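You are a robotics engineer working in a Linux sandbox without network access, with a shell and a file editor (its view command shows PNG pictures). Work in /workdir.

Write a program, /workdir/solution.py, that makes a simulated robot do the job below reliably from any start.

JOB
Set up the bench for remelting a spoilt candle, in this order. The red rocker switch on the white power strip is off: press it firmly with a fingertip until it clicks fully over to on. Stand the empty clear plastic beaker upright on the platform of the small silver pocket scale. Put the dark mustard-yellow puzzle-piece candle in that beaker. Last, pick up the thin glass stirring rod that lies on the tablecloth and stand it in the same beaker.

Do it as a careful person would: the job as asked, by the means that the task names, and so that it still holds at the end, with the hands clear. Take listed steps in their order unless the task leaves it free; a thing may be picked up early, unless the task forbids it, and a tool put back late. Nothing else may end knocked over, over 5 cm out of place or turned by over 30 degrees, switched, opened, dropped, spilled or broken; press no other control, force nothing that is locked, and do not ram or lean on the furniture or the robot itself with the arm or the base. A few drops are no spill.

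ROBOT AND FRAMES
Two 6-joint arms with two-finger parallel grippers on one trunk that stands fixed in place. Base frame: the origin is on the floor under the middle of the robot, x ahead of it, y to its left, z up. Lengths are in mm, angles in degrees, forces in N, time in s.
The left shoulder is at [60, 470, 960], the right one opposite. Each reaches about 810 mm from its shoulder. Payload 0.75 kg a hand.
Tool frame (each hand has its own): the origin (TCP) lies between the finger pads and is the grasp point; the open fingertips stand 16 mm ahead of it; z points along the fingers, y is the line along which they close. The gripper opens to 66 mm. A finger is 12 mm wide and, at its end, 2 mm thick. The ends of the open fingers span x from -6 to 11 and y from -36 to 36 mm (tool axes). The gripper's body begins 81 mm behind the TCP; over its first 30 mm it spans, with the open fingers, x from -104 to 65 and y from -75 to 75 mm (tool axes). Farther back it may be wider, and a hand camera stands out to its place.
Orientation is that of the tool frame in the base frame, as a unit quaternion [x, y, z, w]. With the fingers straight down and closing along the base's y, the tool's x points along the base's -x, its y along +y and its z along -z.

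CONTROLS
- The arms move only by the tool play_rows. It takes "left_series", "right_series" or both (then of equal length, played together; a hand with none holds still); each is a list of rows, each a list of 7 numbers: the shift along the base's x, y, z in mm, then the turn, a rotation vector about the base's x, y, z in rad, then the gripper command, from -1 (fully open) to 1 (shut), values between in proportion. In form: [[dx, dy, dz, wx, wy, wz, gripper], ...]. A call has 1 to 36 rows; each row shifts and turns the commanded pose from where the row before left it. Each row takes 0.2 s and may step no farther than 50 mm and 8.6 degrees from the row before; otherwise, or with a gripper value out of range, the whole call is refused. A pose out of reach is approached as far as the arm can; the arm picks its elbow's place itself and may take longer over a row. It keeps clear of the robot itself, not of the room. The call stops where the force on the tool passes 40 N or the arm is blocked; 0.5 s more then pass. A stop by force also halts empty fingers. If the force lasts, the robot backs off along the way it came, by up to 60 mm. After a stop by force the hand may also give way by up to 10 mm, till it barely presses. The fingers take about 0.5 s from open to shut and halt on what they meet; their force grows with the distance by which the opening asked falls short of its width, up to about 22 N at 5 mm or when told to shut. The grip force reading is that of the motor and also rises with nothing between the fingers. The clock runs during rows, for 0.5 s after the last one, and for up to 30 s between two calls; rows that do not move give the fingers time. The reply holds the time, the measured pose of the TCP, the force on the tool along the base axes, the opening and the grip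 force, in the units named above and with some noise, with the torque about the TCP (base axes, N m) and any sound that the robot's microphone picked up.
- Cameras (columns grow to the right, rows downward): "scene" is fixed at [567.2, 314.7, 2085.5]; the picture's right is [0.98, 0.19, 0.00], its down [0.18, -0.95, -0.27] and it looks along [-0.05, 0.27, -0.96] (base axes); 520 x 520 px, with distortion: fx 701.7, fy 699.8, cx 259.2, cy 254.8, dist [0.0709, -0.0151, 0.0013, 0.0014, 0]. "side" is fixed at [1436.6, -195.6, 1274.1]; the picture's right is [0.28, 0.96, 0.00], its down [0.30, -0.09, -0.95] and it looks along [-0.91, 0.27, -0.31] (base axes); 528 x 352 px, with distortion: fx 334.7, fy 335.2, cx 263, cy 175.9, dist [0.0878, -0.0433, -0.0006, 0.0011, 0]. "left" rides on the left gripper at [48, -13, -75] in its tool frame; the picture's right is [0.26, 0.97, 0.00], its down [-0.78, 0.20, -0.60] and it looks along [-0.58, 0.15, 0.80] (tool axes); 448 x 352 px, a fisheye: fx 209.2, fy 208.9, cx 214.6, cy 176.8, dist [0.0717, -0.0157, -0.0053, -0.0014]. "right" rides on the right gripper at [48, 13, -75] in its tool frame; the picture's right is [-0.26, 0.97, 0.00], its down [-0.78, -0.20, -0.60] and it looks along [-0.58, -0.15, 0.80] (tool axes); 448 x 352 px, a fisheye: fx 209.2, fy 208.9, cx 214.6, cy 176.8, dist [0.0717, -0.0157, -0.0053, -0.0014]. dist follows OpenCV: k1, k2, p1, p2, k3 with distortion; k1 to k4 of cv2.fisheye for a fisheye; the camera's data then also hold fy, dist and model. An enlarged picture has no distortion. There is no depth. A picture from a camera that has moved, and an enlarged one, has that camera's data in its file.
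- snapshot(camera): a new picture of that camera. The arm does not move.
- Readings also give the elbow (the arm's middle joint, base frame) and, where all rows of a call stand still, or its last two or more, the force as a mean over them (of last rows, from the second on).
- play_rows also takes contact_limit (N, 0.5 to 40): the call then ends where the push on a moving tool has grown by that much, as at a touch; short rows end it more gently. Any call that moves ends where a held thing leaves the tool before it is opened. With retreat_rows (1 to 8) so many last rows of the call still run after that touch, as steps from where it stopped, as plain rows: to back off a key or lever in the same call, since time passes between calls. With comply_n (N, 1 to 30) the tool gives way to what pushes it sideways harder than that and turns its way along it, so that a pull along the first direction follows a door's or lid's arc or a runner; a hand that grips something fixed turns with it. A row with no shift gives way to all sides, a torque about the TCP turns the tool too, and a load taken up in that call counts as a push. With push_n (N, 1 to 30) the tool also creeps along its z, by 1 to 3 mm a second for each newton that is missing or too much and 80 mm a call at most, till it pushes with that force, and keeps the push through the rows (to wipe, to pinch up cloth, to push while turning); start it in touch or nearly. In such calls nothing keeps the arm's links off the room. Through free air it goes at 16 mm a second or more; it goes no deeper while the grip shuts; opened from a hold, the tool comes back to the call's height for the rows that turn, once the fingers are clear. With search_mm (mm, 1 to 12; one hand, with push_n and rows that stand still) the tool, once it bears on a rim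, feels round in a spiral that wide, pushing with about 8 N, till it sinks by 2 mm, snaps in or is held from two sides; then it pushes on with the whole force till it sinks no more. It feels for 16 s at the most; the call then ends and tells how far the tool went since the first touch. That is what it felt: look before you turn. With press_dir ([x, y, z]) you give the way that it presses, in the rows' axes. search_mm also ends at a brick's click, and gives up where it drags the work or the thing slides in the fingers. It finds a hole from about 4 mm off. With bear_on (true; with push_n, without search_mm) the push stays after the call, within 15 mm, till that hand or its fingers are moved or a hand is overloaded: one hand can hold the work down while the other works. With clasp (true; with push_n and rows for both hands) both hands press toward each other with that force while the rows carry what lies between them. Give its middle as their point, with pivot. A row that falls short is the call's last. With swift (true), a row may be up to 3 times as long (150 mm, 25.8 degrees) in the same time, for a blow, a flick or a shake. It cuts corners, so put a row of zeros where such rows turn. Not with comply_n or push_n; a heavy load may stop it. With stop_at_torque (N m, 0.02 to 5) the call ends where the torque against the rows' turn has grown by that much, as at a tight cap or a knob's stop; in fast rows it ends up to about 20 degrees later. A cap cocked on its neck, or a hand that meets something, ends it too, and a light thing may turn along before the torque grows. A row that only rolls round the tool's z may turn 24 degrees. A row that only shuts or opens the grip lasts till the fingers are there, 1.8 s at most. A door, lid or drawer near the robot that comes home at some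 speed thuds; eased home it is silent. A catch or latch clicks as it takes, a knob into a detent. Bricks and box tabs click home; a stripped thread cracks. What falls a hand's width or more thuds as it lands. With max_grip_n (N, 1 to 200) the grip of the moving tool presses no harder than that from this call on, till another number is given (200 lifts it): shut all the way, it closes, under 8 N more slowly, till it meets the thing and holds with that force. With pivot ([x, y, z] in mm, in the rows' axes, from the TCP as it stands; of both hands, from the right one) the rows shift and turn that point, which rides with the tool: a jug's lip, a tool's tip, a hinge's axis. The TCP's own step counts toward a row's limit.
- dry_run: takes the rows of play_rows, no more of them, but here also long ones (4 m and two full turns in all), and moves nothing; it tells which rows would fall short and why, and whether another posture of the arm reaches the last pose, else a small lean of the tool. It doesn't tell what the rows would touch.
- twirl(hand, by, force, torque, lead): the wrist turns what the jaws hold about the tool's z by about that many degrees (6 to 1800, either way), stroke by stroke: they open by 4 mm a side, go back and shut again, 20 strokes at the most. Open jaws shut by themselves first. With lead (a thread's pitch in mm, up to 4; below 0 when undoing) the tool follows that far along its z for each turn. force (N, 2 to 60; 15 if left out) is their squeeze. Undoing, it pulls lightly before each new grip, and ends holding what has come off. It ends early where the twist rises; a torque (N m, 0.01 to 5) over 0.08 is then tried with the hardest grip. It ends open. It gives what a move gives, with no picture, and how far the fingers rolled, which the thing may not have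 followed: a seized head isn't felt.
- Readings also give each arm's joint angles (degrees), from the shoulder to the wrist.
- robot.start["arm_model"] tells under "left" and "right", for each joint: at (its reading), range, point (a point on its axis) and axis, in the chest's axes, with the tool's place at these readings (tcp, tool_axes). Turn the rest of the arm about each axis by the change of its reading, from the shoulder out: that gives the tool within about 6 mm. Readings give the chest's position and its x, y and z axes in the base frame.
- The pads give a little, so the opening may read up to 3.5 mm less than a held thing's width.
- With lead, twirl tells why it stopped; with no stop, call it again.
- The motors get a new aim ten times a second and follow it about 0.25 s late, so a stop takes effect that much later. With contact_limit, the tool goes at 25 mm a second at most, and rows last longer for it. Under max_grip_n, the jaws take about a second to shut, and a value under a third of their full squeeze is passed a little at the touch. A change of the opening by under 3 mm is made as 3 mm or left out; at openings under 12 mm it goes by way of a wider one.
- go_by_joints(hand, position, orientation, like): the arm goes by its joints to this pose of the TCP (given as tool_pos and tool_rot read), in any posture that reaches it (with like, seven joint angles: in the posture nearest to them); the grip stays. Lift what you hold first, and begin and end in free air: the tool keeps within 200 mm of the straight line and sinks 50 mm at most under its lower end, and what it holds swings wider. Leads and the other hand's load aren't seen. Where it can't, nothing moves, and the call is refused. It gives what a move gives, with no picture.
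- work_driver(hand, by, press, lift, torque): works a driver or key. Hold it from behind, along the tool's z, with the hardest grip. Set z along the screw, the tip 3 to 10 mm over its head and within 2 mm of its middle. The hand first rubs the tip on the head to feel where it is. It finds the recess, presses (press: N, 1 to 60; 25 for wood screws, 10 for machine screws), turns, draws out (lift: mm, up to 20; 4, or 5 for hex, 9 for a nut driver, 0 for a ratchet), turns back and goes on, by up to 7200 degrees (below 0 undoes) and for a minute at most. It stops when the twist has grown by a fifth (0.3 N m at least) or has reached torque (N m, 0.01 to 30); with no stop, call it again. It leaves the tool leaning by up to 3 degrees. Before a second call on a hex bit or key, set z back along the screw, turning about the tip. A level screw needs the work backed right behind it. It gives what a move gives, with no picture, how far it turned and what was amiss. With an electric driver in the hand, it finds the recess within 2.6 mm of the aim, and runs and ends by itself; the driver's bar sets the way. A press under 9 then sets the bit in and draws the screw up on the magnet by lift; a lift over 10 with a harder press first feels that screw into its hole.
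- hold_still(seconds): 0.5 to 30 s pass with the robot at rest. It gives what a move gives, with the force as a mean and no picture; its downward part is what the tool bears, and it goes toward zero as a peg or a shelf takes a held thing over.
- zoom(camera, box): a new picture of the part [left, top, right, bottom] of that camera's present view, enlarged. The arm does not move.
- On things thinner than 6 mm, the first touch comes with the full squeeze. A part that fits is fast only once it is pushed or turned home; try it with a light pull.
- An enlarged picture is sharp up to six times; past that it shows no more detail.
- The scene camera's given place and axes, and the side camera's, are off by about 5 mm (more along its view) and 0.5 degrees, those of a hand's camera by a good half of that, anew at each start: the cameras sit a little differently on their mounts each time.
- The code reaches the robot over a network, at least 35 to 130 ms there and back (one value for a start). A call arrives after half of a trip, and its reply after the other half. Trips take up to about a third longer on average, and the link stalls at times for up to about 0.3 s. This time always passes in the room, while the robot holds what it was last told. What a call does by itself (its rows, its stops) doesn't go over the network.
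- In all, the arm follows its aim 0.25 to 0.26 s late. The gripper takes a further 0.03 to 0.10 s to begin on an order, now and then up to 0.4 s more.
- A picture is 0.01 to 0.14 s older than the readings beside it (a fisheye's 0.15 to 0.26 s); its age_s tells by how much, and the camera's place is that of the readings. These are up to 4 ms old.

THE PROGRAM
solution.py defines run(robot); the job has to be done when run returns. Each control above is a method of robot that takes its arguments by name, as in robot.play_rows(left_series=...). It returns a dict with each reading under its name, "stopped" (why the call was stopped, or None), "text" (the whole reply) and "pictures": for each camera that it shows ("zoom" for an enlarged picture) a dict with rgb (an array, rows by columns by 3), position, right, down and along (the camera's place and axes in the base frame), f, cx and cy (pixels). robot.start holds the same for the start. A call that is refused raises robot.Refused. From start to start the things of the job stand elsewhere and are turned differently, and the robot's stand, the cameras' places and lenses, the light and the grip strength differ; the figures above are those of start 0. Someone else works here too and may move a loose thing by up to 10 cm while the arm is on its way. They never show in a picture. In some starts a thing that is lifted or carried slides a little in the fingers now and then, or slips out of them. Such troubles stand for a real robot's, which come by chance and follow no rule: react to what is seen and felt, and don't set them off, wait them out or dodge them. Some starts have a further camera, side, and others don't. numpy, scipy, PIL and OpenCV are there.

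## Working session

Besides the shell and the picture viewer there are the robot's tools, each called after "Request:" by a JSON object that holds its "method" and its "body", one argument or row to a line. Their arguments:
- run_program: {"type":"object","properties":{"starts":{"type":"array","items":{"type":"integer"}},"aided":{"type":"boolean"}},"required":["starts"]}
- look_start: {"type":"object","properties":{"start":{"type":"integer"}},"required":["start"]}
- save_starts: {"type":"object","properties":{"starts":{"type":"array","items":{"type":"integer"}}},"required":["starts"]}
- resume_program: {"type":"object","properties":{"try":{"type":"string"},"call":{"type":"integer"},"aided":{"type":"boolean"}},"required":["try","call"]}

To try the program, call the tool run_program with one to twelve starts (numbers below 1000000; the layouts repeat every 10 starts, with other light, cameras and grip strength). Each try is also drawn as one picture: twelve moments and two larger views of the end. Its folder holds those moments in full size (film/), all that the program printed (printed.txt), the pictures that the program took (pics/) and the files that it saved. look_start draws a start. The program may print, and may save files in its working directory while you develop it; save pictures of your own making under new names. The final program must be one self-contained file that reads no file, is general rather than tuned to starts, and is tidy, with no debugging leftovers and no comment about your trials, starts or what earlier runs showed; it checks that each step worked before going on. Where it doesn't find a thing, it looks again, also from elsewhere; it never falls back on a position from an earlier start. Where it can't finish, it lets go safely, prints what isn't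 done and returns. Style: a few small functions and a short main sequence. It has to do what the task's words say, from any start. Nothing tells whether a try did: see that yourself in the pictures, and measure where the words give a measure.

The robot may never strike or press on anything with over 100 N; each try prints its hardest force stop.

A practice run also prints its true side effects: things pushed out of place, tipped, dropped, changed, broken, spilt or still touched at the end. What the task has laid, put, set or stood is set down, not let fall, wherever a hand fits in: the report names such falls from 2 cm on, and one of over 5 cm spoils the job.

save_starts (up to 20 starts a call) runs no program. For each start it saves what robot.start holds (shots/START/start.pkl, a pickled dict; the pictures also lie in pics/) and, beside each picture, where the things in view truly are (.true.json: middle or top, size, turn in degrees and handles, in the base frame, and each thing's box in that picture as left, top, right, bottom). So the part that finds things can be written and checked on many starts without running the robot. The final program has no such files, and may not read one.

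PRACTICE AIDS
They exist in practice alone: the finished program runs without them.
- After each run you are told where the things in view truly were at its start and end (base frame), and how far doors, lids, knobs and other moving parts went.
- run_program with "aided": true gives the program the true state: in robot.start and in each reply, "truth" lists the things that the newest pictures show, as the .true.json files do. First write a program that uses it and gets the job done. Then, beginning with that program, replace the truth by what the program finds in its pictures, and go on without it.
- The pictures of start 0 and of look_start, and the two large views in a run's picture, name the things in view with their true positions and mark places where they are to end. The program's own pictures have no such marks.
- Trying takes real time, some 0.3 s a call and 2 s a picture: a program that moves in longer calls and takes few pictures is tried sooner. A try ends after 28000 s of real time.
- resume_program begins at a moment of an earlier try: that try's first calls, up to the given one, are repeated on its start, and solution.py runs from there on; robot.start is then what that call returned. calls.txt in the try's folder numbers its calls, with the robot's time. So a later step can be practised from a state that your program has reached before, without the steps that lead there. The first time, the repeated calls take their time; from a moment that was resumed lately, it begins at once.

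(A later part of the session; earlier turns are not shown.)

Request:
{"method": "run_program", "body": {
  "starts": [1],
  "aided": true
}}

```text
start 1: the program ran to its end; ended at 74 s after 70 calls; force stops 0; side effects: none; picture: runs/012_start1/film.png
truly, at the start (base frame, mm): power strip switch middle [519.0, 263.0, 790.0], turned to -12.0 degrees (shut -12.0, open 12.0); plastic beaker middle [398.0, -105.0, 805.0], turned -34.0 degrees; scale platform top [504.0, 20.0, 777.0], turned -90.0 degrees; puzzle piece candle middle [312.0, -108.0, 782.0], turned 60.0 degrees; glass stirring rod middle [275.0, -20.0, 762.0], turned -90.0 degrees; wax beaker top [398.0, -105.0, 764.0], turned -34.0 degrees; tare key middle [440.0, 6.0, 775.0], slid to -0.0 (shut 0.0, open 2.0); scale power key middle [440.0, 34.0, 775.0], slid to -0.0 (shut 0.0, open 2.0); pocket scale middle [480.0, 20.0, 768.0], turned -90.0 degrees; paper tissue middle [573.0, -187.0, 762.0], its own corners [[595.0, -142.0, 760.0], [591.0, -141.0, 761.0], [590.0, -141.0, 761.0], [594.0, -143.0, 762.0]], 29% lying open; paper tissue middle [574.0, -202.0, 765.0], its own corners [[588.0, -154.0, 762.0], [584.0, -153.0, 762.0], [584.0, -154.0, 763.0], [588.0, -155.0, 764.0]], 28% lying open; paper tissue middle [581.0, -213.0, 767.0], its own corners [[585.0, -164.0, 766.0], [581.0, -164.0, 766.0], [581.0, -164.0, 767.0], [585.0, -164.0, 767.0]], 29% lying open; hot plate cord middle [538.0, 207.0, 749.0]; power strip middle [563.0, 263.0, 774.0], turned -90.0 degrees; hot plate plug middle [600.0, 263.0, 790.0], turned -90.0 degrees; wood slice coaster middle [664.0, -51.0, 765.0], turned -50.0 degrees
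truly, at the end (base frame, mm): power strip switch middle [519.0, 263.0, 790.0], turned to 12.0 degrees (shut -12.0, open 12.0); plastic beaker middle [443.0, -175.0, 805.0], turned -34.0 degrees; scale platform top [504.0, 20.0, 777.0], turned -90.0 degrees; puzzle piece candle middle [312.0, -108.0, 782.0], turned 60.0 degrees; glass stirring rod middle [275.0, -20.0, 762.0], turned -90.0 degrees; wax beaker top [443.0, -175.0, 764.0], turned -34.0 degrees; scale power key middle [440.0, 34.0, 775.0], slid to -0.0 (shut 0.0, open 2.0); tare key middle [440.0, 6.0, 775.0], slid to -0.0 (shut 0.0, open 2.0); pocket scale middle [480.0, 20.0, 768.0], turned -90.0 degrees; hot plate cord middle [538.0, 207.0, 749.0]; power strip middle [563.0, 263.0, 774.0], turned -90.0 degrees; hot plate plug middle [600.0, 263.0, 790.0], turned -90.0 degrees; melting pot middle [682.0, 124.0, 864.0], turned -109.0 degrees; heat dial middle [686.0, 50.0, 782.0], turned to 0.0 degrees (shut 0.0, open 180.0); empty tealight tin middle [663.0, 302.0, 847.0], turned -74.0 degrees; wood slice coaster middle [664.0, -51.0, 765.0], turned -50.0 degrees
truly, parts that move: power strip switch turns from -12 (shut) to 12 (open) degrees: -12 at the start, -12 to 12 on the way, 12 at the end; tare key slides from 0 (shut) to 2 (open) mm: -0 at the start, -0 to -0 on the way, -0 at the end; scale power key slides from 0 (shut) to 2 (open) mm: -0 at the start, -0 to -0 on the way, -0 at the end; heat dial turns from 0 (shut) to 180 (open) degrees: 0 at the start, 0 to 0 on the way, 0 at the end
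 tilt, more, lean, last_yaw, fit = plan_candle(bench, candle)
                                                            ~~~~~~~~~~~^^^^^^^^^^^^^^^
  File "solution.py", line 786, in plan_candle
    fit = candle_fit(tilt, half_turn == 0)
  File "solution.py", line 773, in candle_fit
    return max((depth, ahead) for depth, ahead in product(range(15, 46), range(-10, 11))
               if -27.5 <= ends[0] + ahead and ends[1] + ahead <= 27.5
               and np.hypot(fingers[:, 0] + ahead, fingers[:, 1])[fingers[:, 2] < depth].max() < WALL_RADIUS)
ValueError: max() iterable argument is empty
```

```bash
cd /workdir && sed -n '/found scale/,$p' runs/012_start1/log.txt | cut -c1-200
```

```text
found scale Thing(at=array([513.7,  23.2, 777. ]), yaw=181, score=0.9210253953933716)
found beaker Thing(at=array([ 408.7, -101.8,  760. ]), yaw=0, score=0.5498104)
plan 17.76 left 35 -1 -88.62 -54.56
  #48 t=46 l n=20 tip [410.2 -47.4 916.3] lag [1.1 1.5 4. ] ang [-87.5  34.9  -3.6] F [ 3.8 -3.2  6.5] w 28.1 
  look #50 sure=True jump [-2.9 -7.3 -1. ] [ 0.1 -0.7  0.1] tip [407.3 -54.7 915.3] q [48.4, 41.4, 0.0, 58.2, 28.5, 60.9, -52.4]
sight find_beaker Thing(at=array([ 407.7, -100.8,  760. ]), yaw=0, score=0.5479474) was [ 408.7 -101.8  760. ] sure True
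  #52 t=48 l n=3 tip [ 370.5 -110.6  873.8] lag [-2.5  5.2 -2.4] ang [-89.8  35.2   5.1] F [-12.8  21.2   0.9] w 28.1 
  #53 t=49 l n=1 tip [ 375.5 -115.3  873.4] lag [-1.2  4.6 -3.2] ang [-88.7  35.1   7.1] F [-9.9 16.8  1.6] w 28.1 
  #54 t=51 l n=4 tip [ 376.6 -116.6  841.3] lag [0.4 2.3 3.3] ang [-88.4  35.6   7.7] F [ 4.6 -5.2  5.2] w 28.1 
  #55 t=52 l n=1 tip [ 375.  -114.8  834. ] lag [0.9 2.1 2.6] ang [-88.3  35.5   7.6] F [ 4.1 -5.6  4.8] w 28.1 
  look #57 sure=True jump [ 1.1 -0.2  1.5] [-0.1  0.2 -0.2] tip [ 376.2 -115.   835.5] q [57.5, 48.7, 0.0, 61.0, 20.9, 41.5, -49.8]
sight find_beaker None was [ 407.7 -100.8  760. ] sure True
  #59 t=54 l n=0 tip [ 375.2 -115.2  834.5] lag [-0.   2.   1.6] ang [-88.6  35.5   7.2] F [0.6 1.4 4.5] w 0.0 
  #60 t=56 l n=5 tip [ 376.9 -119.5  858.9] lag [ -2.3   4.7 -30. ] ang [-88.3  37.4   8. ] F [ 4.4 -7.4 -7.9] w 0.0 
  #61 t=57 l n=2 tip [ 378.2 -121.1  877.3] lag [ -1.8   4.7 -30.7] ang [-88.1  38.7   8.7] F [ 1.5 -3.9 -8.4] w 0.0 
  look #63 sure=True jump [-0.6  0.4 -0.6] [-0.1 -0.1 -0. ] tip [ 377.7 -120.7  876.7] q [57.5, 45.1, 0.0, 61.0, 21.4, 41.7, -49.9]
  #64 t=60 l n=11 tip [393.6  91.2 898.9] lag [ -2.7   0.5 -10.4] ang [-56.3  34.4   6.2] F [ 11.9 -12.9  -3.3] w 0.0 
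  look #66 sure=True jump [ 0.7  1.3 -1.1] [-0.1  0.  -0. ] tip [394.3  92.4 897.8] q [47.9, 14.1, 0.0, 108.0, 0.9, 26.7, -14.7]
sight find_scale Thing(at=array([512.6,  25.2, 777. ]), yaw=182, score=0.9115886688232422) was [513.7  23.2 777. ] sure True
  #68 t=63 l n=7 tip [489.8   0.6 898.6] lag [-3.   2.1 -1. ] ang [-55.3  34.8   6.2] F [-17.   16.8  -1.3] w 0.0 
  #69 t=64 l n=3 tip [493.6  -3.8 867.3] lag [-2.3  3.   1.1] ang [-55.4  34.9   6.2] F [-5.7  5.8  4.6] w 0.0 
  look #71 sure=True jump [ 1.2 -1.   2.5] [0.1 0.  0. ] tip [494.7  -4.8 869.8] q [47.4, 40.9, 0.0, 68.5, 0.1, 39.1, -13.6]
sight find_beaker None was [512.6  25.2 777. ] sure True
  #73 t=66 l n=2 tip [495.5  -5.9 854.4] lag [0.3 2.  4.1] ang [-55.3  35.2   6.2] F [ 2.4 -0.9  5.8] w 0.0 
  #74 t=67 l n=1 tip [492.4  -4.8 848.6] lag [-0.2  2.1  1.3] ang [-55.3  34.9   6.2] F [ 5.5 -4.7  4.7] w 0.0 
  look #76 sure=True jump [-0.3  0.  -0.5] [ 0.   0.1 -0.1] tip [492.1  -4.8 848.1] q [47.6, 42.2, 0.0, 70.5, -0.2, 35.7, -13.1]
  #77 t=68 l n=0 tip [491.8  -4.9 847.5] lag [-0.5  2.   0.8] ang [-55.4  34.8   6. ] F [-1.8  2.1  1.3] w 23.9 
  #78 t=70 l n=5 tip [494.7  -7.9 876.6] lag [ -2.5   4.3 -26.3] ang [-54.9  37.3   6.5] F [ 10.  -10.9  -6.3] w 23.9 
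  #79 t=72 l n=2 tip [495.7  -9.1 892.5] lag [ -2.2   4.  -24.8] ang [-54.9  38.6   6.6] F [ 11.1 -11.9  -4.2] w 23.9 
  #80 t=73 l n=4 tip [464.   97.1 921.7] lag [ -1.1   0.1 -14.8] ang [-54.3  33.   -0.1] F [ 13.2 -12.5  -3.4] w 23.9 
  look #82 sure=True jump [-0.3  0.  -1. ] [ 0.1 -0.   0.1] tip [463.6  97.1 920.7] q [39.1, 21.2, 0.0, 91.4, 14.6, 40.2, -28.0]
sight find_beaker None was [512.6  25.2 777. ] sure True
found candle Thing(at=array([ 320.5, -109.7,  760. ]), yaw=58, score=0.9720495)
Traceback (most recent call last):
  File "solution.py", line 962, in run
    _run(_Proxy(robot))
    ~~~~^^^^^^^^^^^^^^^
  File "solution.py", line 922, in run
    move_candle(bench)
    ~~~~~~~~~~~^^^^^^^
  File "solution.py", line 800, in move_candle
    cost, arm, half_turn, tilt, more, lean, last_yaw, fit = plan_candle(bench, candle)
                                                            ~~~~~~~~~~~^^^^^^^^^^^^^^^
  File "solution.py", line 786, in plan_candle
    fit = candle_fit(tilt, half_turn == 0)
  File "solution.py", line 773, in candle_fit
    return max((depth, ahead) for depth, ahead in product(range(15, 46), range(-10, 11))
ValueError: max() iterable argument is empty
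```

```bash
cd /workdir && ls && cat build.sh && cat src/a_head.py && cat src/b_pics.py
```

```text
__pycache__
build.sh
dev
mont.py
pics
runs
shots
solution.py
src
start0
t1.py
t10.py
t11.py
t12.py
t13.py
t14.py
t15.py
t16.py
t2.py
t3.py
t4.py
t5.py
t6.py
t7.py
t8.py
t9.py
#!/bin/bash
cd /workdir; cat src/a_head.py src/b_pics.py src/c_find.py src/d_arm.py src/e_job.py dev/wrap.py > solution.py; python3 -m py_compile solution.py
"""Sets up the candle bench: switch on, beaker on the scale, candle and stirring rod in the beaker.

The overhead camera gives a map of the patterned tablecloth. A hand camera finds its true pose by
matching the pattern with that map, and finds each thing again from close by before it is touched.
Lengths are in mm and angles in degrees, in the base frame as the overhead camera sees it.
"""
from collections import namedtuple
from itertools import product

import cv2
import numpy as np
from scipy import ndimage
from scipy.optimize import least_squares
from scipy.spatial.transform import Rotation

TABLE = 760.0
ROCKER_TOP = TABLE + 33
PLATFORM = TABLE + 17
BEAKER_HEIGHT, RIM_RADIUS, WALL_RADIUS, BASE_RADIUS = 91.0, 36.3, 33.5, 32.0
CANDLE_HEIGHT, CANDLE_THICKNESS = 44.0, 13.0
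ROD_LENGTH, ROD_RADIUS = 160.0, 2.5
STAND_FRONT, STAND_TOP = 185.0, 885.0
SHOULDER = np.array([60.0, 470.0, 960.0])
UP = np.array([0.0, 0.0, 1.0])

Thing = namedtuple("Thing", "at yaw score")


class Trouble(Exception):
    """A step can't be done."""


# ---------------------------------------------------------------- geometry

def turn(axis, degrees):
    return Rotation.from_euler(axis, degrees, degrees=True).as_matrix()


def matrix(rotvec):
    return Rotation.from_rotvec(rotvec).as_matrix()


def rotvec(rot):
    return Rotation.from_matrix(rot).as_rotvec()


def unit(v):
    return v / np.linalg.norm(v, axis=-1, keepdims=True)


def heading(yaw):
    return turn("z", yaw)[:, 0]


def bearing(v):
    return np.degrees(np.arctan2(v[1], v[0]))


def wrap(angle):
    return (angle + 180) % 360 - 180


def level(point, z):
    return np.array([point[0], point[1], z], float)


def apart(a, b):
    return np.hypot(a[0] - b[0], a[1] - b[1])


# ---------------------------------------------------------------- pictures

def axes(pic):
    return np.column_stack([pic["right"], pic["down"], pic["along"]])


def placed(pic, position, rot):
    return dict(pic, position=position, right=rot[:, 0], down=rot[:, 1], along=rot[:, 2])


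def project(pic, points):
    c = (np.asarray(points, float) - pic["position"]) @ axes(pic)
    if pic.get("model") == "fisheye":
        r = np.hypot(c[..., 0], c[..., 1]) + 1e-9
        t = np.minimum(np.arctan2(r, c[..., 2]), 1.5)
        gain = t * np.polyval([*pic["dist"][::-1], 1], t * t) / r
    else:
        gain = 1 / np.maximum(c[..., 2], 1e-3)
    return np.stack([pic["cx"] + pic["f"] * gain * c[..., 0],
                     pic["cy"] + pic.get("fy", pic["f"]) * gain * c[..., 1]], -1)


def balanced(pic):
    """The picture with colours scaled so that the cloth is white, about (1, 1, 1)."""
    rgb = pic["rgb"].astype(np.float32)
    light = rgb.min(2)
    low, high = np.percentile(light, [82, 94])
    return dict(pic, rgb=rgb / np.maximum(rgb[(light >= low) & (light <= high)].mean(0), 1e-3))


def grid(centre, half, z, step=1.0, yaw=0.0):
    a = np.arange(-int(half / step), int(half / step) + 1) * step
    return level(centre, z) + a[:, None, None] * heading(yaw) + a[None, :, None] * heading(yaw + 90)


def sample(pic, points):
    """The colours that the picture has at these places."""
    uv = project(pic, points).astype(np.float32)
    return cv2.remap(pic["rgb"], uv[..., 0], uv[..., 1], cv2.INTER_LINEAR)


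def blur(image, sigma):
    return cv2.GaussianBlur(image.astype(np.float32), (0, 0), sigma)


def disc(size):
    return cv2.getStructuringElement(cv2.MORPH_ELLIPSE, (size, size))


def peak(score):
    return np.unravel_index(score.argmax(), score.shape)


def overhead(robot):
    """The scene camera's view as one sharp picture, pieced together from enlarged parts."""
    whole = robot.snapshot(camera="scene")["pictures"]["scene"]
    height, width = whole["rgb"].shape[:2]
    guide = cv2.resize(whole["rgb"], (3 * width, 3 * height)).astype(np.float32)
    view = {key: whole[key] for key in ("position", "right", "down", "along")}
    view.update({key: 3 * whole[key] for key in ("f", "cx", "cy")}, rgb=np.zeros_like(guide))
    for i, j in product((0, 0.32, 0.64), repeat=2):
        box = [int(i * width), int(j * height), int((i + 0.36) * width), int((j + 0.36) * height)]
        part = robot.zoom(camera="scene", box=box)["pictures"]["zoom"]
        k = view["f"] / part["f"]
        shift = np.array([[k, 0, view["cx"] - k * part["cx"]], [0, k, view["cy"] - k * part["cy"]]])
        rgb = cv2.warpAffine(np.float32(part["rgb"]), shift, guide.shape[1::-1], borderValue=(-999,) * 3)
        inside = cv2.erode(np.uint8(rgb.min(2) >= 0), disc(7)) > 0
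        view["rgb"][inside] = rgb[inside] * guide[inside].mean(0) / rgb[inside].mean(0)
    return balanced(view)


# ---------------------------------------------------------------- locating a camera over the cloth

def ink(rgb):
    """How much darker than the cloth around it each place is; zero on dark things."""
    grey = blur(rgb.mean(2), 0.8)
    cloth = cv2.blur(cv2.morphologyEx(grey, cv2.MORPH_CLOSE, np.ones((19, 19), np.uint8)), (9, 9)) + 0.01
    dark = cv2.dilate(((grey < 0.22) | (cloth < 0.42)).astype(np.uint8), disc(7)) > 0
    return np.where(dark, 0, np.clip(0.94 - grey / cloth, 0, 0.4)).astype(np.float32)


class Cloth:
    """A map of the tablecloth's pattern."""

    def __init__(self, view):
        along = view["along"]
        self.centre = view["position"] + along * (TABLE - view["position"][2]) / along[2]
        self.points = grid(self.centre, 650, TABLE)
        rgb = sample(view, self.points)
        self.ink = ink(rgb)
        red, green, blue = np.moveaxis(blur(rgb, 1.5), 2, 0)
        leaves = blur(self.ink * (2 * green - red - blue > 0.015 * (red + green + blue)), 7)
        leaves[:30], leaves[-30:], leaves[:, :30], leaves[:, -30:] = 0, 0, 0, 0
        self.spots = np.argwhere((leaves == ndimage.maximum_filter(leaves, 15)) & (leaves > 0.06))

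    def matches(self, pic, slack, sigma):
        """Places on the map, and the directions (camera axes) in which the picture shows them."""
        size, half, eye = 22, 330, pic["position"]
        origin = np.round(eye + 100 * pic["along"] - self.points[0, 0])[:2].astype(int)
        points = grid(self.points[0, 0, :2] + origin, half, TABLE)
        seen, known = blur(ink(sample(pic, points)), sigma), blur(self.ink, sigma)
        places, found, n = [], [], size + slack
        for i, j in self.spots:
            a, b = np.array([i, j]) - origin + half
            if min(a, b, 2 * half - a, 2 * half - b) < n or apart(points[a, b], eye) > 3 * (eye[2] - TABLE):
                continue
            fit = cv2.matchTemplate(seen[a - n:a + n + 1, b - n:b + n + 1],
                                    known[i - size:i + size + 1, j - size:j + size + 1], cv2.TM_CCOEFF_NORMED)
            u, v = peak(fit)
            if fit[u, v] > 0.65 and 0 < min(u, v) and max(u, v) < 2 * slack:
                fine = [(l - r) / (2 * (l - 2 * m + r) - 1e-9) for l, m, r in (fit[u - 1:u + 2, v], fit[u, v - 1:v + 2])]
                places.append(points[a, b])
                found.append(points[a, b] + [u - slack + fine[0], v - slack + fine[1], 0])
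        return np.reshape(places, (-1, 3)), unit(np.reshape(found, (-1, 3)) - eye) @ axes(pic)

    def locate(self, pic):
        """The picture with its camera's true pose, or None if too little of the pattern matches."""
        eye, rot, x = pic["position"], axes(pic), np.zeros(6)

        def misses(x):
            return unit((places - eye - x[:3]) @ (matrix(x[3:]) @ rot)) - ways

        for slack, sigma, scales in ((50, 2.5, (0.02, 0.008)), (12, 1.2, (0.008, 0.003)), (5, 0.6, (0.003,))):
            places, ways = self.matches(placed(pic, eye + x[:3], matrix(x[3:]) @ rot), slack, sigma)
            if len(places) < 4:
                return None
            if slack == 50:
                want, got = unit(places - eye), ways @ rot.T
                guesses = [np.r_[0, 0, 0, Rotation.align_vectors(want[[i, j]], got[[i, j]])[0].as_rotvec()]
                           for i in range(len(places)) for j in range(i)]
                x = min(guesses, key=lambda x: np.minimum(np.linalg.norm(misses(x), axis=1), 0.05).sum()
                        + 0.1 * np.linalg.norm(x))
            for scale in scales:
                x = least_squares(lambda x: np.r_[misses(x).ravel() / scale, x[:3] / 30, x[3:] / 0.3], x,
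                                  loss="cauchy", x_scale=[100] * 3 + [1] * 3).x
        good = (np.linalg.norm(misses(x), axis=1) < 0.005).sum()
        if good < max(5, len(places) / 2) or np.linalg.norm(x[:3]) > 45:
            return None
        return dict(placed(pic, eye + x[:3], matrix(x[3:]) @ rot), good=good)
```

```bash
cd /workdir && cat src/c_find.py
```

```text
# ---------------------------------------------------------------- finding the things

def blobs(mask, least, most):
    count, labels, stats, _ = cv2.connectedComponentsWithStats(mask.astype(np.uint8))
    return [labels == k for k in range(1, count) if least < stats[k, 4] < most]


def best_of(things, least):
    return max((t for t in things if t.score > least), key=lambda t: t.score, default=None)


def outside(points, near, reach):
    """Which of the points lie beyond the area searched, or beyond the reach of both arms."""
    x, y = points[..., 0], points[..., 1]
    return (np.hypot(x - near[0], y - near[1]) > reach) | (np.hypot(x - SHOULDER[0], abs(y) - SHOULDER[1]) > 800)


def likeness(image, pattern, noise):
    """The correlation with the pattern at each place; faint contrast counts for little."""
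    even = np.full_like(pattern, 1 / pattern.size)
    mean, square = (cv2.matchTemplate(power, even, cv2.TM_CCORR) for power in (image, image ** 2))
    shared = cv2.matchTemplate(image, (pattern - pattern.mean()) * even / pattern.std(), cv2.TM_CCORR)
    return shared / np.sqrt(np.maximum(square - mean ** 2, 0) + noise ** 2)


def sweep(pic, near, reach, z, rate, yaws, step):
    """Where and at which yaw the view from above is rated highest. Things are under 180 mm long."""
    found = []
    for yaw in yaws:
        points = grid(near, reach + 90, z, step, yaw)
        score = rate(sample(pic, points), step) - 9 * outside(points, near, reach)
        found.append(Thing(points[peak(score)], yaw, score.max()))
    return max(found, key=lambda t: t.score)


def find_switch(pic, near, reach):
    """The red rocker; its yaw points along the strip, toward the dark plug."""
    points = grid(near, reach + 20, ROCKER_TOP - 1)
    red, green, blue = np.moveaxis(sample(pic, points), 2, 0)
    found = []
    for blob in blobs((red > 2.2 * green) & (red > 2.2 * blue) & (red > 0.3), 200, 750):
        (x, y), (a, b), yaw = cv2.minAreaRect(np.float32(points[blob][:, :2]))
        at, yaw = np.array([x, y, ROCKER_TOP]), yaw + 90 * (a > b)
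        white = np.minimum(sample(pic, grid(at, 95, ROCKER_TOP, yaw=yaw)).mean(2) / 0.6, 1)
        plug = white[:, np.r_[70:78, 113:121]].mean(1) - white[:, 85:106].mean(1)
        shape = blob.sum() / (a * b + a + b) - abs(max(a, b) - 25) / 25 - abs(min(a, b) - 16) / 25
        found.append(Thing(at, yaw + 180 * (plug[:50].sum() > plug[-50:].sum()), shape * white[75:116, 73:118].mean()))
    return best_of(found, 0.25)


def rate_scale(rgb, step):
    """Likeness to the scale's blue panel with its display and two keys, for a platform at each place."""
    u, v = np.meshgrid(np.arange(34, 75, step), np.arange(-24, 24.1, step), indexing="ij")
    display = (u > 36.5) & (u < 49.5) & (abs(v) < 18)
    keys = (u > 58.5) & (u < 72) & (abs(v) > 4) & (abs(v) < 23.5)
    rgb = blur(rgb, 1 / step)
    grey, green = rgb.mean(2), (rgb[..., 1] - rgb[..., 2]) / (rgb.mean(2) + 0.2)
    fit = (likeness(grey, blur(0.8 * display + keys, 1 / step), 0.02)
           + likeness(green, blur(display + 0.25 * keys, 1 / step), 0.015)) / 2
    score, i, j = np.zeros_like(grey), int(34 / step), int(24 / step)
    score[:len(fit) - i, j:j + fit.shape[1]] = fit[i:]
    return score


def find_scale(pic, near, reach):
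    """The middle of the scale's platform; its yaw points toward the keys."""
    rough = sweep(pic, near, reach, PLATFORM, rate_scale, range(0, 360, 10), 2)
    return best_of([sweep(pic, rough.at, 12, PLATFORM, rate_scale, rough.yaw + np.arange(-7, 8), 1)], 0.6)


def ring(pic, points, radius):
    """How well the edges in the picture line up with a level circle round each of the points."""
    grey = blur(sample(pic, points).mean(2), 0.6)
    slope = cv2.Sobel(grey, -1, 0, 1) + 1j * cv2.Sobel(grey, -1, 1, 0)
    edges = slope ** 2 / (abs(slope) ** 2 + 0.07 ** 2) * (cv2.erode(grey, disc(5)) > 0.2)
    span = np.arange(-40, 41)
    offset = span[:, None] + 1j * span
    weight = np.exp(-0.5 * (abs(offset) - radius) ** 2)
    kernel = np.exp(2j * np.angle(offset)) * weight / weight.sum()
    return sum(cv2.filter2D(np.float32(part(edges)), -1, np.float32(part(kernel))) for part in (np.real, np.imag))


def find_beaker(pic, near, reach, base=TABLE):
    """The middle of the base of the upright beaker, by the circles of its rim and its base."""
    points = grid(near, reach + 45, base + 1)
    rim, foot = ring(pic, points + UP * (BEAKER_HEIGHT - 1), RIM_RADIUS), ring(pic, points, BASE_RADIUS)
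    score = np.sqrt(np.maximum(rim, 0) * np.maximum(foot, 0))
    if base == TABLE:
        red, _, blue = np.moveaxis(cv2.blur(sample(pic, points + 45 * UP), (41, 41)), 2, 0)
        score *= (blue > 0.86 * red) & (red > 0.4)
    score -= 9 * outside(points, near, reach)
    return best_of([Thing(level(points[peak(score)], base), 0, score.max())], 0.37)


def mustard(rgb):
    """How much each colour is the candle's, from 0 to 1."""
    red, green, blue = np.moveaxis(rgb + 1e-3, -1, 0)
    return np.clip(np.minimum.reduce([(0.87 - blue / red) / 0.2, (0.99 - green / red) / 0.06,
                                      (green / red - 0.62) / 0.08, (red - 0.1) / 0.08]), 0, 1)


def candle_shape():
    """Points on the faces of the standing candle, from the middle of its body's foot."""
    u, w = np.meshgrid(np.arange(-17.5, 27, 0.7), np.arange(0, 44, 0.7))
    inside = ((u < 17.5) & (w < 35)) | (np.hypot(u, w - 38.5) < 5.5) | (np.hypot(u - 21, w - 17.5) < 5.5)
    return np.vstack([np.column_stack([u[inside], np.full(inside.sum(), v), w[inside]])
                      for v in np.linspace(-6.3, 6.3, 9)])


def fit_candle(pic, at, yaws):
    """Where and at which yaw the candle's outline and its white wick fit the picture best."""
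    eye, points, shape, found = pic["position"], grid(at, 64, TABLE + 20), candle_shape(), []
    colour = mustard(sample(pic, points))
    tops = sample(pic, grid(at, 16, TABLE + CANDLE_HEIGHT + 2, 0.5))[..., 2]
    wick = cv2.morphologyEx(blur(tops, 1), cv2.MORPH_TOPHAT, disc(11)) * (blur(tops, 8) < 0.6)
    wick = np.minimum(blur(cv2.dilate(wick, disc(7)), 2)[::2, ::2], 0.25)
    for yaw in yaws:
        rays = at + shape @ turn("z", yaw).T - eye
        cells = np.round(eye + rays * (TABLE + 20 - eye[2]) / rays[:, 2:] - points[16, 16])[:, :2].astype(int)
        outline = np.zeros((97, 97), np.float32)
        outline[tuple(np.clip(cells, 0, 96).T)] = 1
        outline = cv2.morphologyEx(outline, cv2.MORPH_CLOSE, disc(3))
        border = cv2.dilate(outline, disc(11)) - outline
        score = cv2.matchTemplate(colour, outline / outline.sum() - border / border.sum(), cv2.TM_CCORR) + 0.4 * wick
        found.append(Thing(at + [*np.subtract(peak(score), 16), 0], yaw, score.max()))
    return max(found, key=lambda t: t.score)


def find_candle(pic, near, reach):
    """The foot of the standing candle, under its top knob; its yaw points toward the side knob."""
    points, found = grid(near, reach + 30, TABLE + 20), []
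    rgb = sample(pic, points)
    for blob in blobs(cv2.morphologyEx(np.uint8(mustard(rgb) > 0.9), cv2.MORPH_OPEN, disc(3)), 150, 3000):
        rough = fit_candle(pic, level(points[blob].mean(0), TABLE), range(0, 360, 10))
        found.append(fit_candle(pic, rough.at, rough.yaw + np.arange(-8, 9, 2)))
    return best_of(found, 0.68)


def rate_rod(rgb, step):
    """Likeness to the grey rod, lying along the first axis with its middle at each place."""
    grey = blur(rgb.mean(2), 1 / step)
    left, right = np.roll(grey, round(6 / step), 1), np.roll(grey, -round(6 / step), 1)
    dark, light = np.minimum(left, right), np.maximum(left, right)
    plain = (grey > 0.2) & (np.ptp(rgb, axis=2) < 0.22 * grey)
    on_cloth = np.clip((1 - grey / (dark + 0.01)) / 0.07 * plain - 1, -1, 1)
    overhanging = np.clip((1 - light / (grey + 0.01)) / 0.4 * plain, 0, 0.4) * (light < 0.35)
    along = np.full((int((ROD_LENGTH + 20) / step) | 1, 1), -0.5, np.float32)
    along[int(10 / step):-int(10 / step)] = 1
    return cv2.filter2D(np.float32(np.where(dark > 0.42, on_cloth, overhanging)), -1, along * step / ROD_LENGTH)


def find_rod(pic, near, reach):
    """The middle of the lying rod."""
    z = TABLE + ROD_RADIUS
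    rough = sweep(pic, near, reach, z, rate_rod, range(0, 180, 3), 2)
    return best_of([sweep(pic, rough.at, 15, z, rate_rod, rough.yaw + np.arange(-3, 3.1, 0.5), 1)], 0.4)
```

```bash
cd /workdir && cat src/d_arm.py
```

```text
# ---------------------------------------------------------------- the arms

DOWN = np.diag([-1.0, 1.0, -1.0])
UPPER_ARM, FOREARM, HAND = 306.0, 300.0, 215.7
LEVER = 150.0
TRAVEL = TABLE + 185
OPEN = 66.0

Pose = namedtuple("Pose", "tip rot")


def pointing(yaw, tilt=0.0, lean=0.0):
    """Fingers down and closing across the heading yaw, then tilted toward it and leant sideways."""
    return turn("ZXY", [yaw, lean, -tilt]) @ DOWN


def raised(pose, height):
    return Pose(pose.tip + height * UP, pose.rot)


def vantage(rot, target, z):
    """The pose at height z from which the hand's camera sees the target clear of the fingers."""
    eye, ray = rot @ [46, 0, -91], rot @ [-0.2, 0, 1]
    return Pose(target - eye - ray * (target[2] - z - eye[2]) / ray[2], rot)


def hand_points(width):
    """Points on the outside of the fingers and the hand, in tool axes from the fingertips."""
    fingers = [(x * (5.3 + 0.33 * d), y * (width / 2 + 1.5 + 0.46 * min(d, 60)), -d)
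               for d in (15, 30, 45, 60, 80) for x in (-1, 0, 1) for y in (-1, 1)]
    body = [(x, y, -100) for x in (-105, -50, 0, 65) for y in (-60, -30, 0, 30, 60)]
    return np.array(fingers + body)


def tip_corners(rgb, expected, inward):
    """The pixels of the two fingertips' near inner corners, from where they are expected."""
    grey = blur(rgb.mean(2), 0.7)
    dark = cv2.morphologyEx(np.uint8(grey < 0.33), cv2.MORPH_OPEN, disc(3))
    corners = []
    for spot, way in zip(expected, unit(inward)):
        near = cv2.circle(np.zeros_like(dark), (int(spot[0]), int(spot[1])), 50, 1, -1)
        finger = max(blobs(dark * near, 0, np.inf), key=np.sum, default=near)
        pixels = np.argwhere(finger)[:, ::-1]
        corners.append(pixels[pixels @ way > (pixels @ way).max() - 0.7].mean(0) + way)
    return np.array(corners)


class Arm:
    """One arm. Its tip and rot are the fingertips' true pose, as far as its camera has told."""

    def __init__(self, robot, side):
        self.robot, self.side = robot, side
        self.shoulder = SHOULDER * [1, 1 if side == "left" else -1, 1]
        self.tip_offset, self.backdrop, self.measured = np.array([2.0, 0.0, 16.0]), 0, False
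        self.fixes, self.joint_errors, self.rest = [], np.zeros(6), np.zeros(6)
        self.opening = OPEN
        self.read(robot.start)
        self.aim = self.reading

    def read(self, reply):
        self.reply = reply
        self.width, self.force = reply[f"{self.side}_grip_width"], np.array(reply[f"{self.side}_contact_force"])
        tool = Rotation.from_quat(reply[f"{self.side}_tool_rot"]).as_matrix()
        self.reading = Pose(np.array(reply[f"{self.side}_tool_pos"], float), tool)
        tip = self.reading.tip + tool @ self.tip_offset
        self.slopes = self.jacobian(reply[f"{self.side}_joint angles"], tip)
        self.error = self.slopes @ self.joint_errors + self.rest
        self.tip, self.rot = tip + self.error[:3], matrix(self.error[3:] / LEVER) @ tool

    def jacobian(self, angles, point):
        """How the point shifts and the tool turns for three degrees of each joint."""
        model = self.robot.start["arm_model"][self.side]
        rot, shift, columns = np.eye(3), np.array(self.robot.start["chest position"]), []
        for axis, pivot, at, angle in zip(np.array(model["axis"]), np.array(model["point"]), model["at"], angles):
            if axis.any():
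                columns.append(np.r_[np.cross(rot @ axis, point - rot @ pivot - shift), LEVER * rot @ axis])
                step = matrix(axis * np.radians(angle - at))
                rot, shift = rot @ step, shift + rot @ (pivot - step @ pivot)
        return np.transpose(columns) * np.radians(3)

    def strain(self, pose, obstacles=(), width=30.0):
        """How awkward a pose is: about 0 if easy, over 100 if out of reach or too near an obstacle."""
        wrist = pose.tip - HAND * pose.rot[:, 2] - self.shoulder
        span = np.linalg.norm(wrist)
        bend = np.arccos(np.clip((span ** 2 - UPPER_ARM ** 2 - FOREARM ** 2) / (2 * UPPER_ARM * FOREARM), -1, 1))
        slope = np.arccos(wrist[2] / span) + np.arctan2(UPPER_ARM * np.sin(bend), FOREARM + UPPER_ARM * np.cos(bend))
        hand = turn("ZY", [bearing(wrist), np.degrees(slope) - 90]).T @ pose.rot
        flex = np.degrees(np.arccos(np.clip(hand[0, 2], -1, 1)))
        twist, roll = abs(bearing([-hand[2, 2], hand[1, 2]])), abs(bearing([-hand[0, 0], hand[0, 1]]))
        points = pose.tip + hand_points(width) @ pose.rot.T
        gaps = [np.maximum(points[:, 0] - STAND_FRONT, points[:, 2] - STAND_TOP).min(), points[30:, 2].min() - TABLE]
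        gaps += [np.maximum(np.hypot(*(points - top).T[:2]) - radius, points[:, 2] - top[2]).min()
                 for top, radius in obstacles]
        excess = [(span - 535) / 50, (32 - flex) / 20, (flex - 108) / 14, (twist - 110) / 50, (roll - 140) / 28,
                  (25 - min(gaps)) / 22]
        return 100 * (np.maximum(excess, 0) ** 3).sum() + roll / 90

    def play(self, aims, rests=0, **options):
        """Commands the TCP through the poses. Gives the reason if the arm was stopped."""
        grip, rows = 1 - 2 * self.opening / OPEN, []
        for aim in aims:
            rows.append([*map(float, aim.tip - self.aim.tip), *map(float, rotvec(aim.rot @ self.aim.rot.T)), grip])
            self.aim = aim
        rows += [[0.0] * 6 + [grip]] * rests
        for first in range(0, len(rows), 36):
            self.read(self.robot.play_rows(**{f"{self.side}_series": rows[first:first + 36]}, **options))
            if self.reply["stopped"]:
                self.aim = self.reading
                break
        return self.reply["stopped"]

    def angles(self, pose):
        """Yaw, tilt and lean of a pose, with the yaw on the side that the wrist can turn through."""
        yaw, lean, tilt = Rotation.from_matrix(pose.rot @ DOWN).as_euler("ZXY", degrees=True)
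        outward = bearing(pose.tip - HAND * pose.rot[:, 2] - self.shoulder)
        return np.array([outward + wrap(yaw - outward), -tilt, lean])

    def go(self, *poses, step=35.0):
        """Takes the fingertips through the poses in straight lines, to within the arm's sag."""
        aims, last = [], Pose(self.aim.tip + self.aim.rot @ self.tip_offset, self.aim.rot)
        for pose in poses:
            goal = Pose(pose.tip - self.error[:3], matrix(-self.error[3:] / LEVER) @ pose.rot)
            a, b = self.angles(last), self.angles(goal)
            count = int(max(np.linalg.norm(goal.tip - last.tip) / step, abs(b - a).sum() * 5 / step)) + 1
            for k in np.arange(1, count + 1) / count:
                rot, tip = pointing(*(a + k * (b - a))), last.tip + k * (goal.tip - last.tip)
                x, y, z = tip - HAND * rot[:, 2] - self.shoulder
                beyond = max(np.hypot(x, y) - np.sqrt(max(588 ** 2 - z ** 2, 0)), 0)
                aims.append(Pose(tip - beyond * heading(bearing([x, y])) - rot @ self.tip_offset, rot))
            last = goal
        self.play(aims, rests=1)
        self.check()

    def check(self):
        if self.reply["stopped"]:
            raise Trouble(f"the {self.side} arm was stopped ({self.reply['stopped']})")
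        if np.linalg.norm(self.aim.tip - self.reading.tip) > 40:
            self.aim = self.reading
            raise Trouble(f"the {self.side} arm fell short")

    def travel(self, pose, height=TRAVEL, step=35.0):
        """Up, across and down to the pose."""
        height = max(height, pose.tip[2])
        self.go(Pose(level(self.tip, max(height, self.tip[2])), self.rot), Pose(level(pose.tip, height), pose.rot),
                pose, step=step)

    def nudge(self, shift, spin=np.zeros(3), step=12.0, **options):
        """Shifts and turns the command from where it is, so that the arm's sag stays as it is."""
        count = int(max(np.linalg.norm(shift) / step, np.linalg.norm(spin) / 0.06)) + 1
        aims = [Pose(self.aim.tip + k * np.asarray(shift), matrix(k * spin) @ self.aim.rot)
                for k in np.arange(1, count + 1) / count]
        return self.play(aims, rests=1, **options)

    def settle(self, pose, within=1.0, below=2.0, above=1.5, tries=5):
        """Works the fingertips to the pose against sag and friction. Gives what is still missing."""
        if self.reading.tip[2] < self.aim.tip[2] - 5 and self.tip[2] > pose.tip[2] + above:
            self.go(raised(pose, 8), step=20)
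        for _ in range(tries):
            miss, spin = pose.tip - self.tip, rotvec(pose.rot @ self.rot.T)
            level_enough = -above < miss[2] < below
            if level_enough and np.hypot(*miss[:2]) < within and np.linalg.norm(spin) < 0.04:
                break
            spin *= np.linalg.norm(spin) > 0.025
            self.nudge(miss * [1, 1, not level_enough] - np.cross(spin, self.rot @ self.tip_offset), spin)
            self.check()
        return pose.tip - self.tip

    def rise(self, height):
        """Lifts by the shoulder alone: while its friction holds, the fingers don't wander."""
        goal = self.tip[2] + height
        for slack in (15, 3, 3):
            if self.tip[2] > goal - 3:
                return
            arm = self.aim.tip - self.shoulder
            spin = heading(bearing(arm) - 90) * (goal - self.tip[2] + slack) / np.hypot(*arm[:2])
            count = int((goal - self.tip[2] + slack) / 12) + 1
            swings = [matrix(spin * k / count) for k in range(1, count + 1)]
            self.play([Pose(self.shoulder + swing @ arm, swing @ self.aim.rot) for swing in swings], rests=1)
            self.check()

    def grip(self, opening, **options):
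        self.opening = opening
        self.play([], rests=3, **options)

    def park(self):
        self.opening = OPEN
        self.go(Pose(level(self.tip, max(self.tip[2], TRAVEL + 20)), self.rot),
                Pose(np.array([240.0, 0.96 * self.shoulder[1], 1095.0]), DOWN))

    def corrected(self, pic):
        spin = matrix(self.error[3:] / LEVER)
        return placed(balanced(pic), self.tip + spin @ (pic["position"] - self.tip + self.error[:3]), spin @ axes(pic))

    def look(self, cloth):
        """A picture of the hand's camera, which also tells anew where the hand truly is."""
        raw = self.robot.snapshot(camera=self.side)["pictures"][self.side]
        seen = cloth.locate(self.corrected(raw))
        self.sure = seen is not None
        if self.sure:
            spin, tip = axes(seen) @ axes(raw).T, self.tip - self.error[:3]
            error = np.r_[seen["position"] + spin @ (tip - raw["position"]) - tip, LEVER * rotvec(spin)]
            self.fixes.append(np.c_[self.slopes, 10 * np.eye(6)[:, :3], error] * ([[0.3]] * 3 + [[1]] * 3))
            table = np.vstack(self.fixes + [np.eye(9, 10)])
            self.joint_errors = np.linalg.lstsq(table[:, :9], table[:, 9], rcond=None)[0][:6]
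            self.rest = error - self.slopes @ self.joint_errors
            self.read(self.reply)
        return self.corrected(raw)

    def closer(self, pic, point, half):
        """An enlargement of the picture just taken, round the point."""
        height, width = pic["rgb"].shape[:2]
        size = int(np.clip(pic["f"] * half / np.linalg.norm(point - pic["position"]), 35, 130))
        x, y = np.clip(project(pic, point), size, [width - size, height - size]).astype(int).tolist()
        return self.corrected(self.robot.zoom(camera=self.side, box=[x - size, y - size, x + size, y + size])["pictures"]["zoom"])

    def measure_fingers(self):
        """Finds the open fingertips in the hand's camera: they stay dark while the background changes."""
        pic = balanced(self.robot.zoom(camera=self.side, box=[120, 50, 330, 260])["pictures"]["zoom"])
        self.backdrop = np.maximum(self.backdrop, pic["rgb"])
        corners = np.array([[5.25, side * (self.width / 2 + 0.75), 0] for side in (-1, 1)])

        def pixels(points):
            return project(pic, self.reading.tip + points @ self.reading.rot.T)

        expected = pixels(corners + self.tip_offset)
        behind = pixels(corners * [1, 1.12, 1] + self.tip_offset - [6, 0, 6])
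        seen = tip_corners(self.backdrop, expected, expected - behind)
        fit = least_squares(lambda offset: (pixels(corners + offset) - seen).ravel(), self.tip_offset)
        log("fingers", self.side, fit.x, abs(fit.fun).max())
        change = np.linalg.norm(fit.x - self.tip_offset)
        if abs(fit.fun).max() < 4 and change < 11:
            self.tip_offset, self.measured = fit.x, change < 1
            self.read(self.reply)
```

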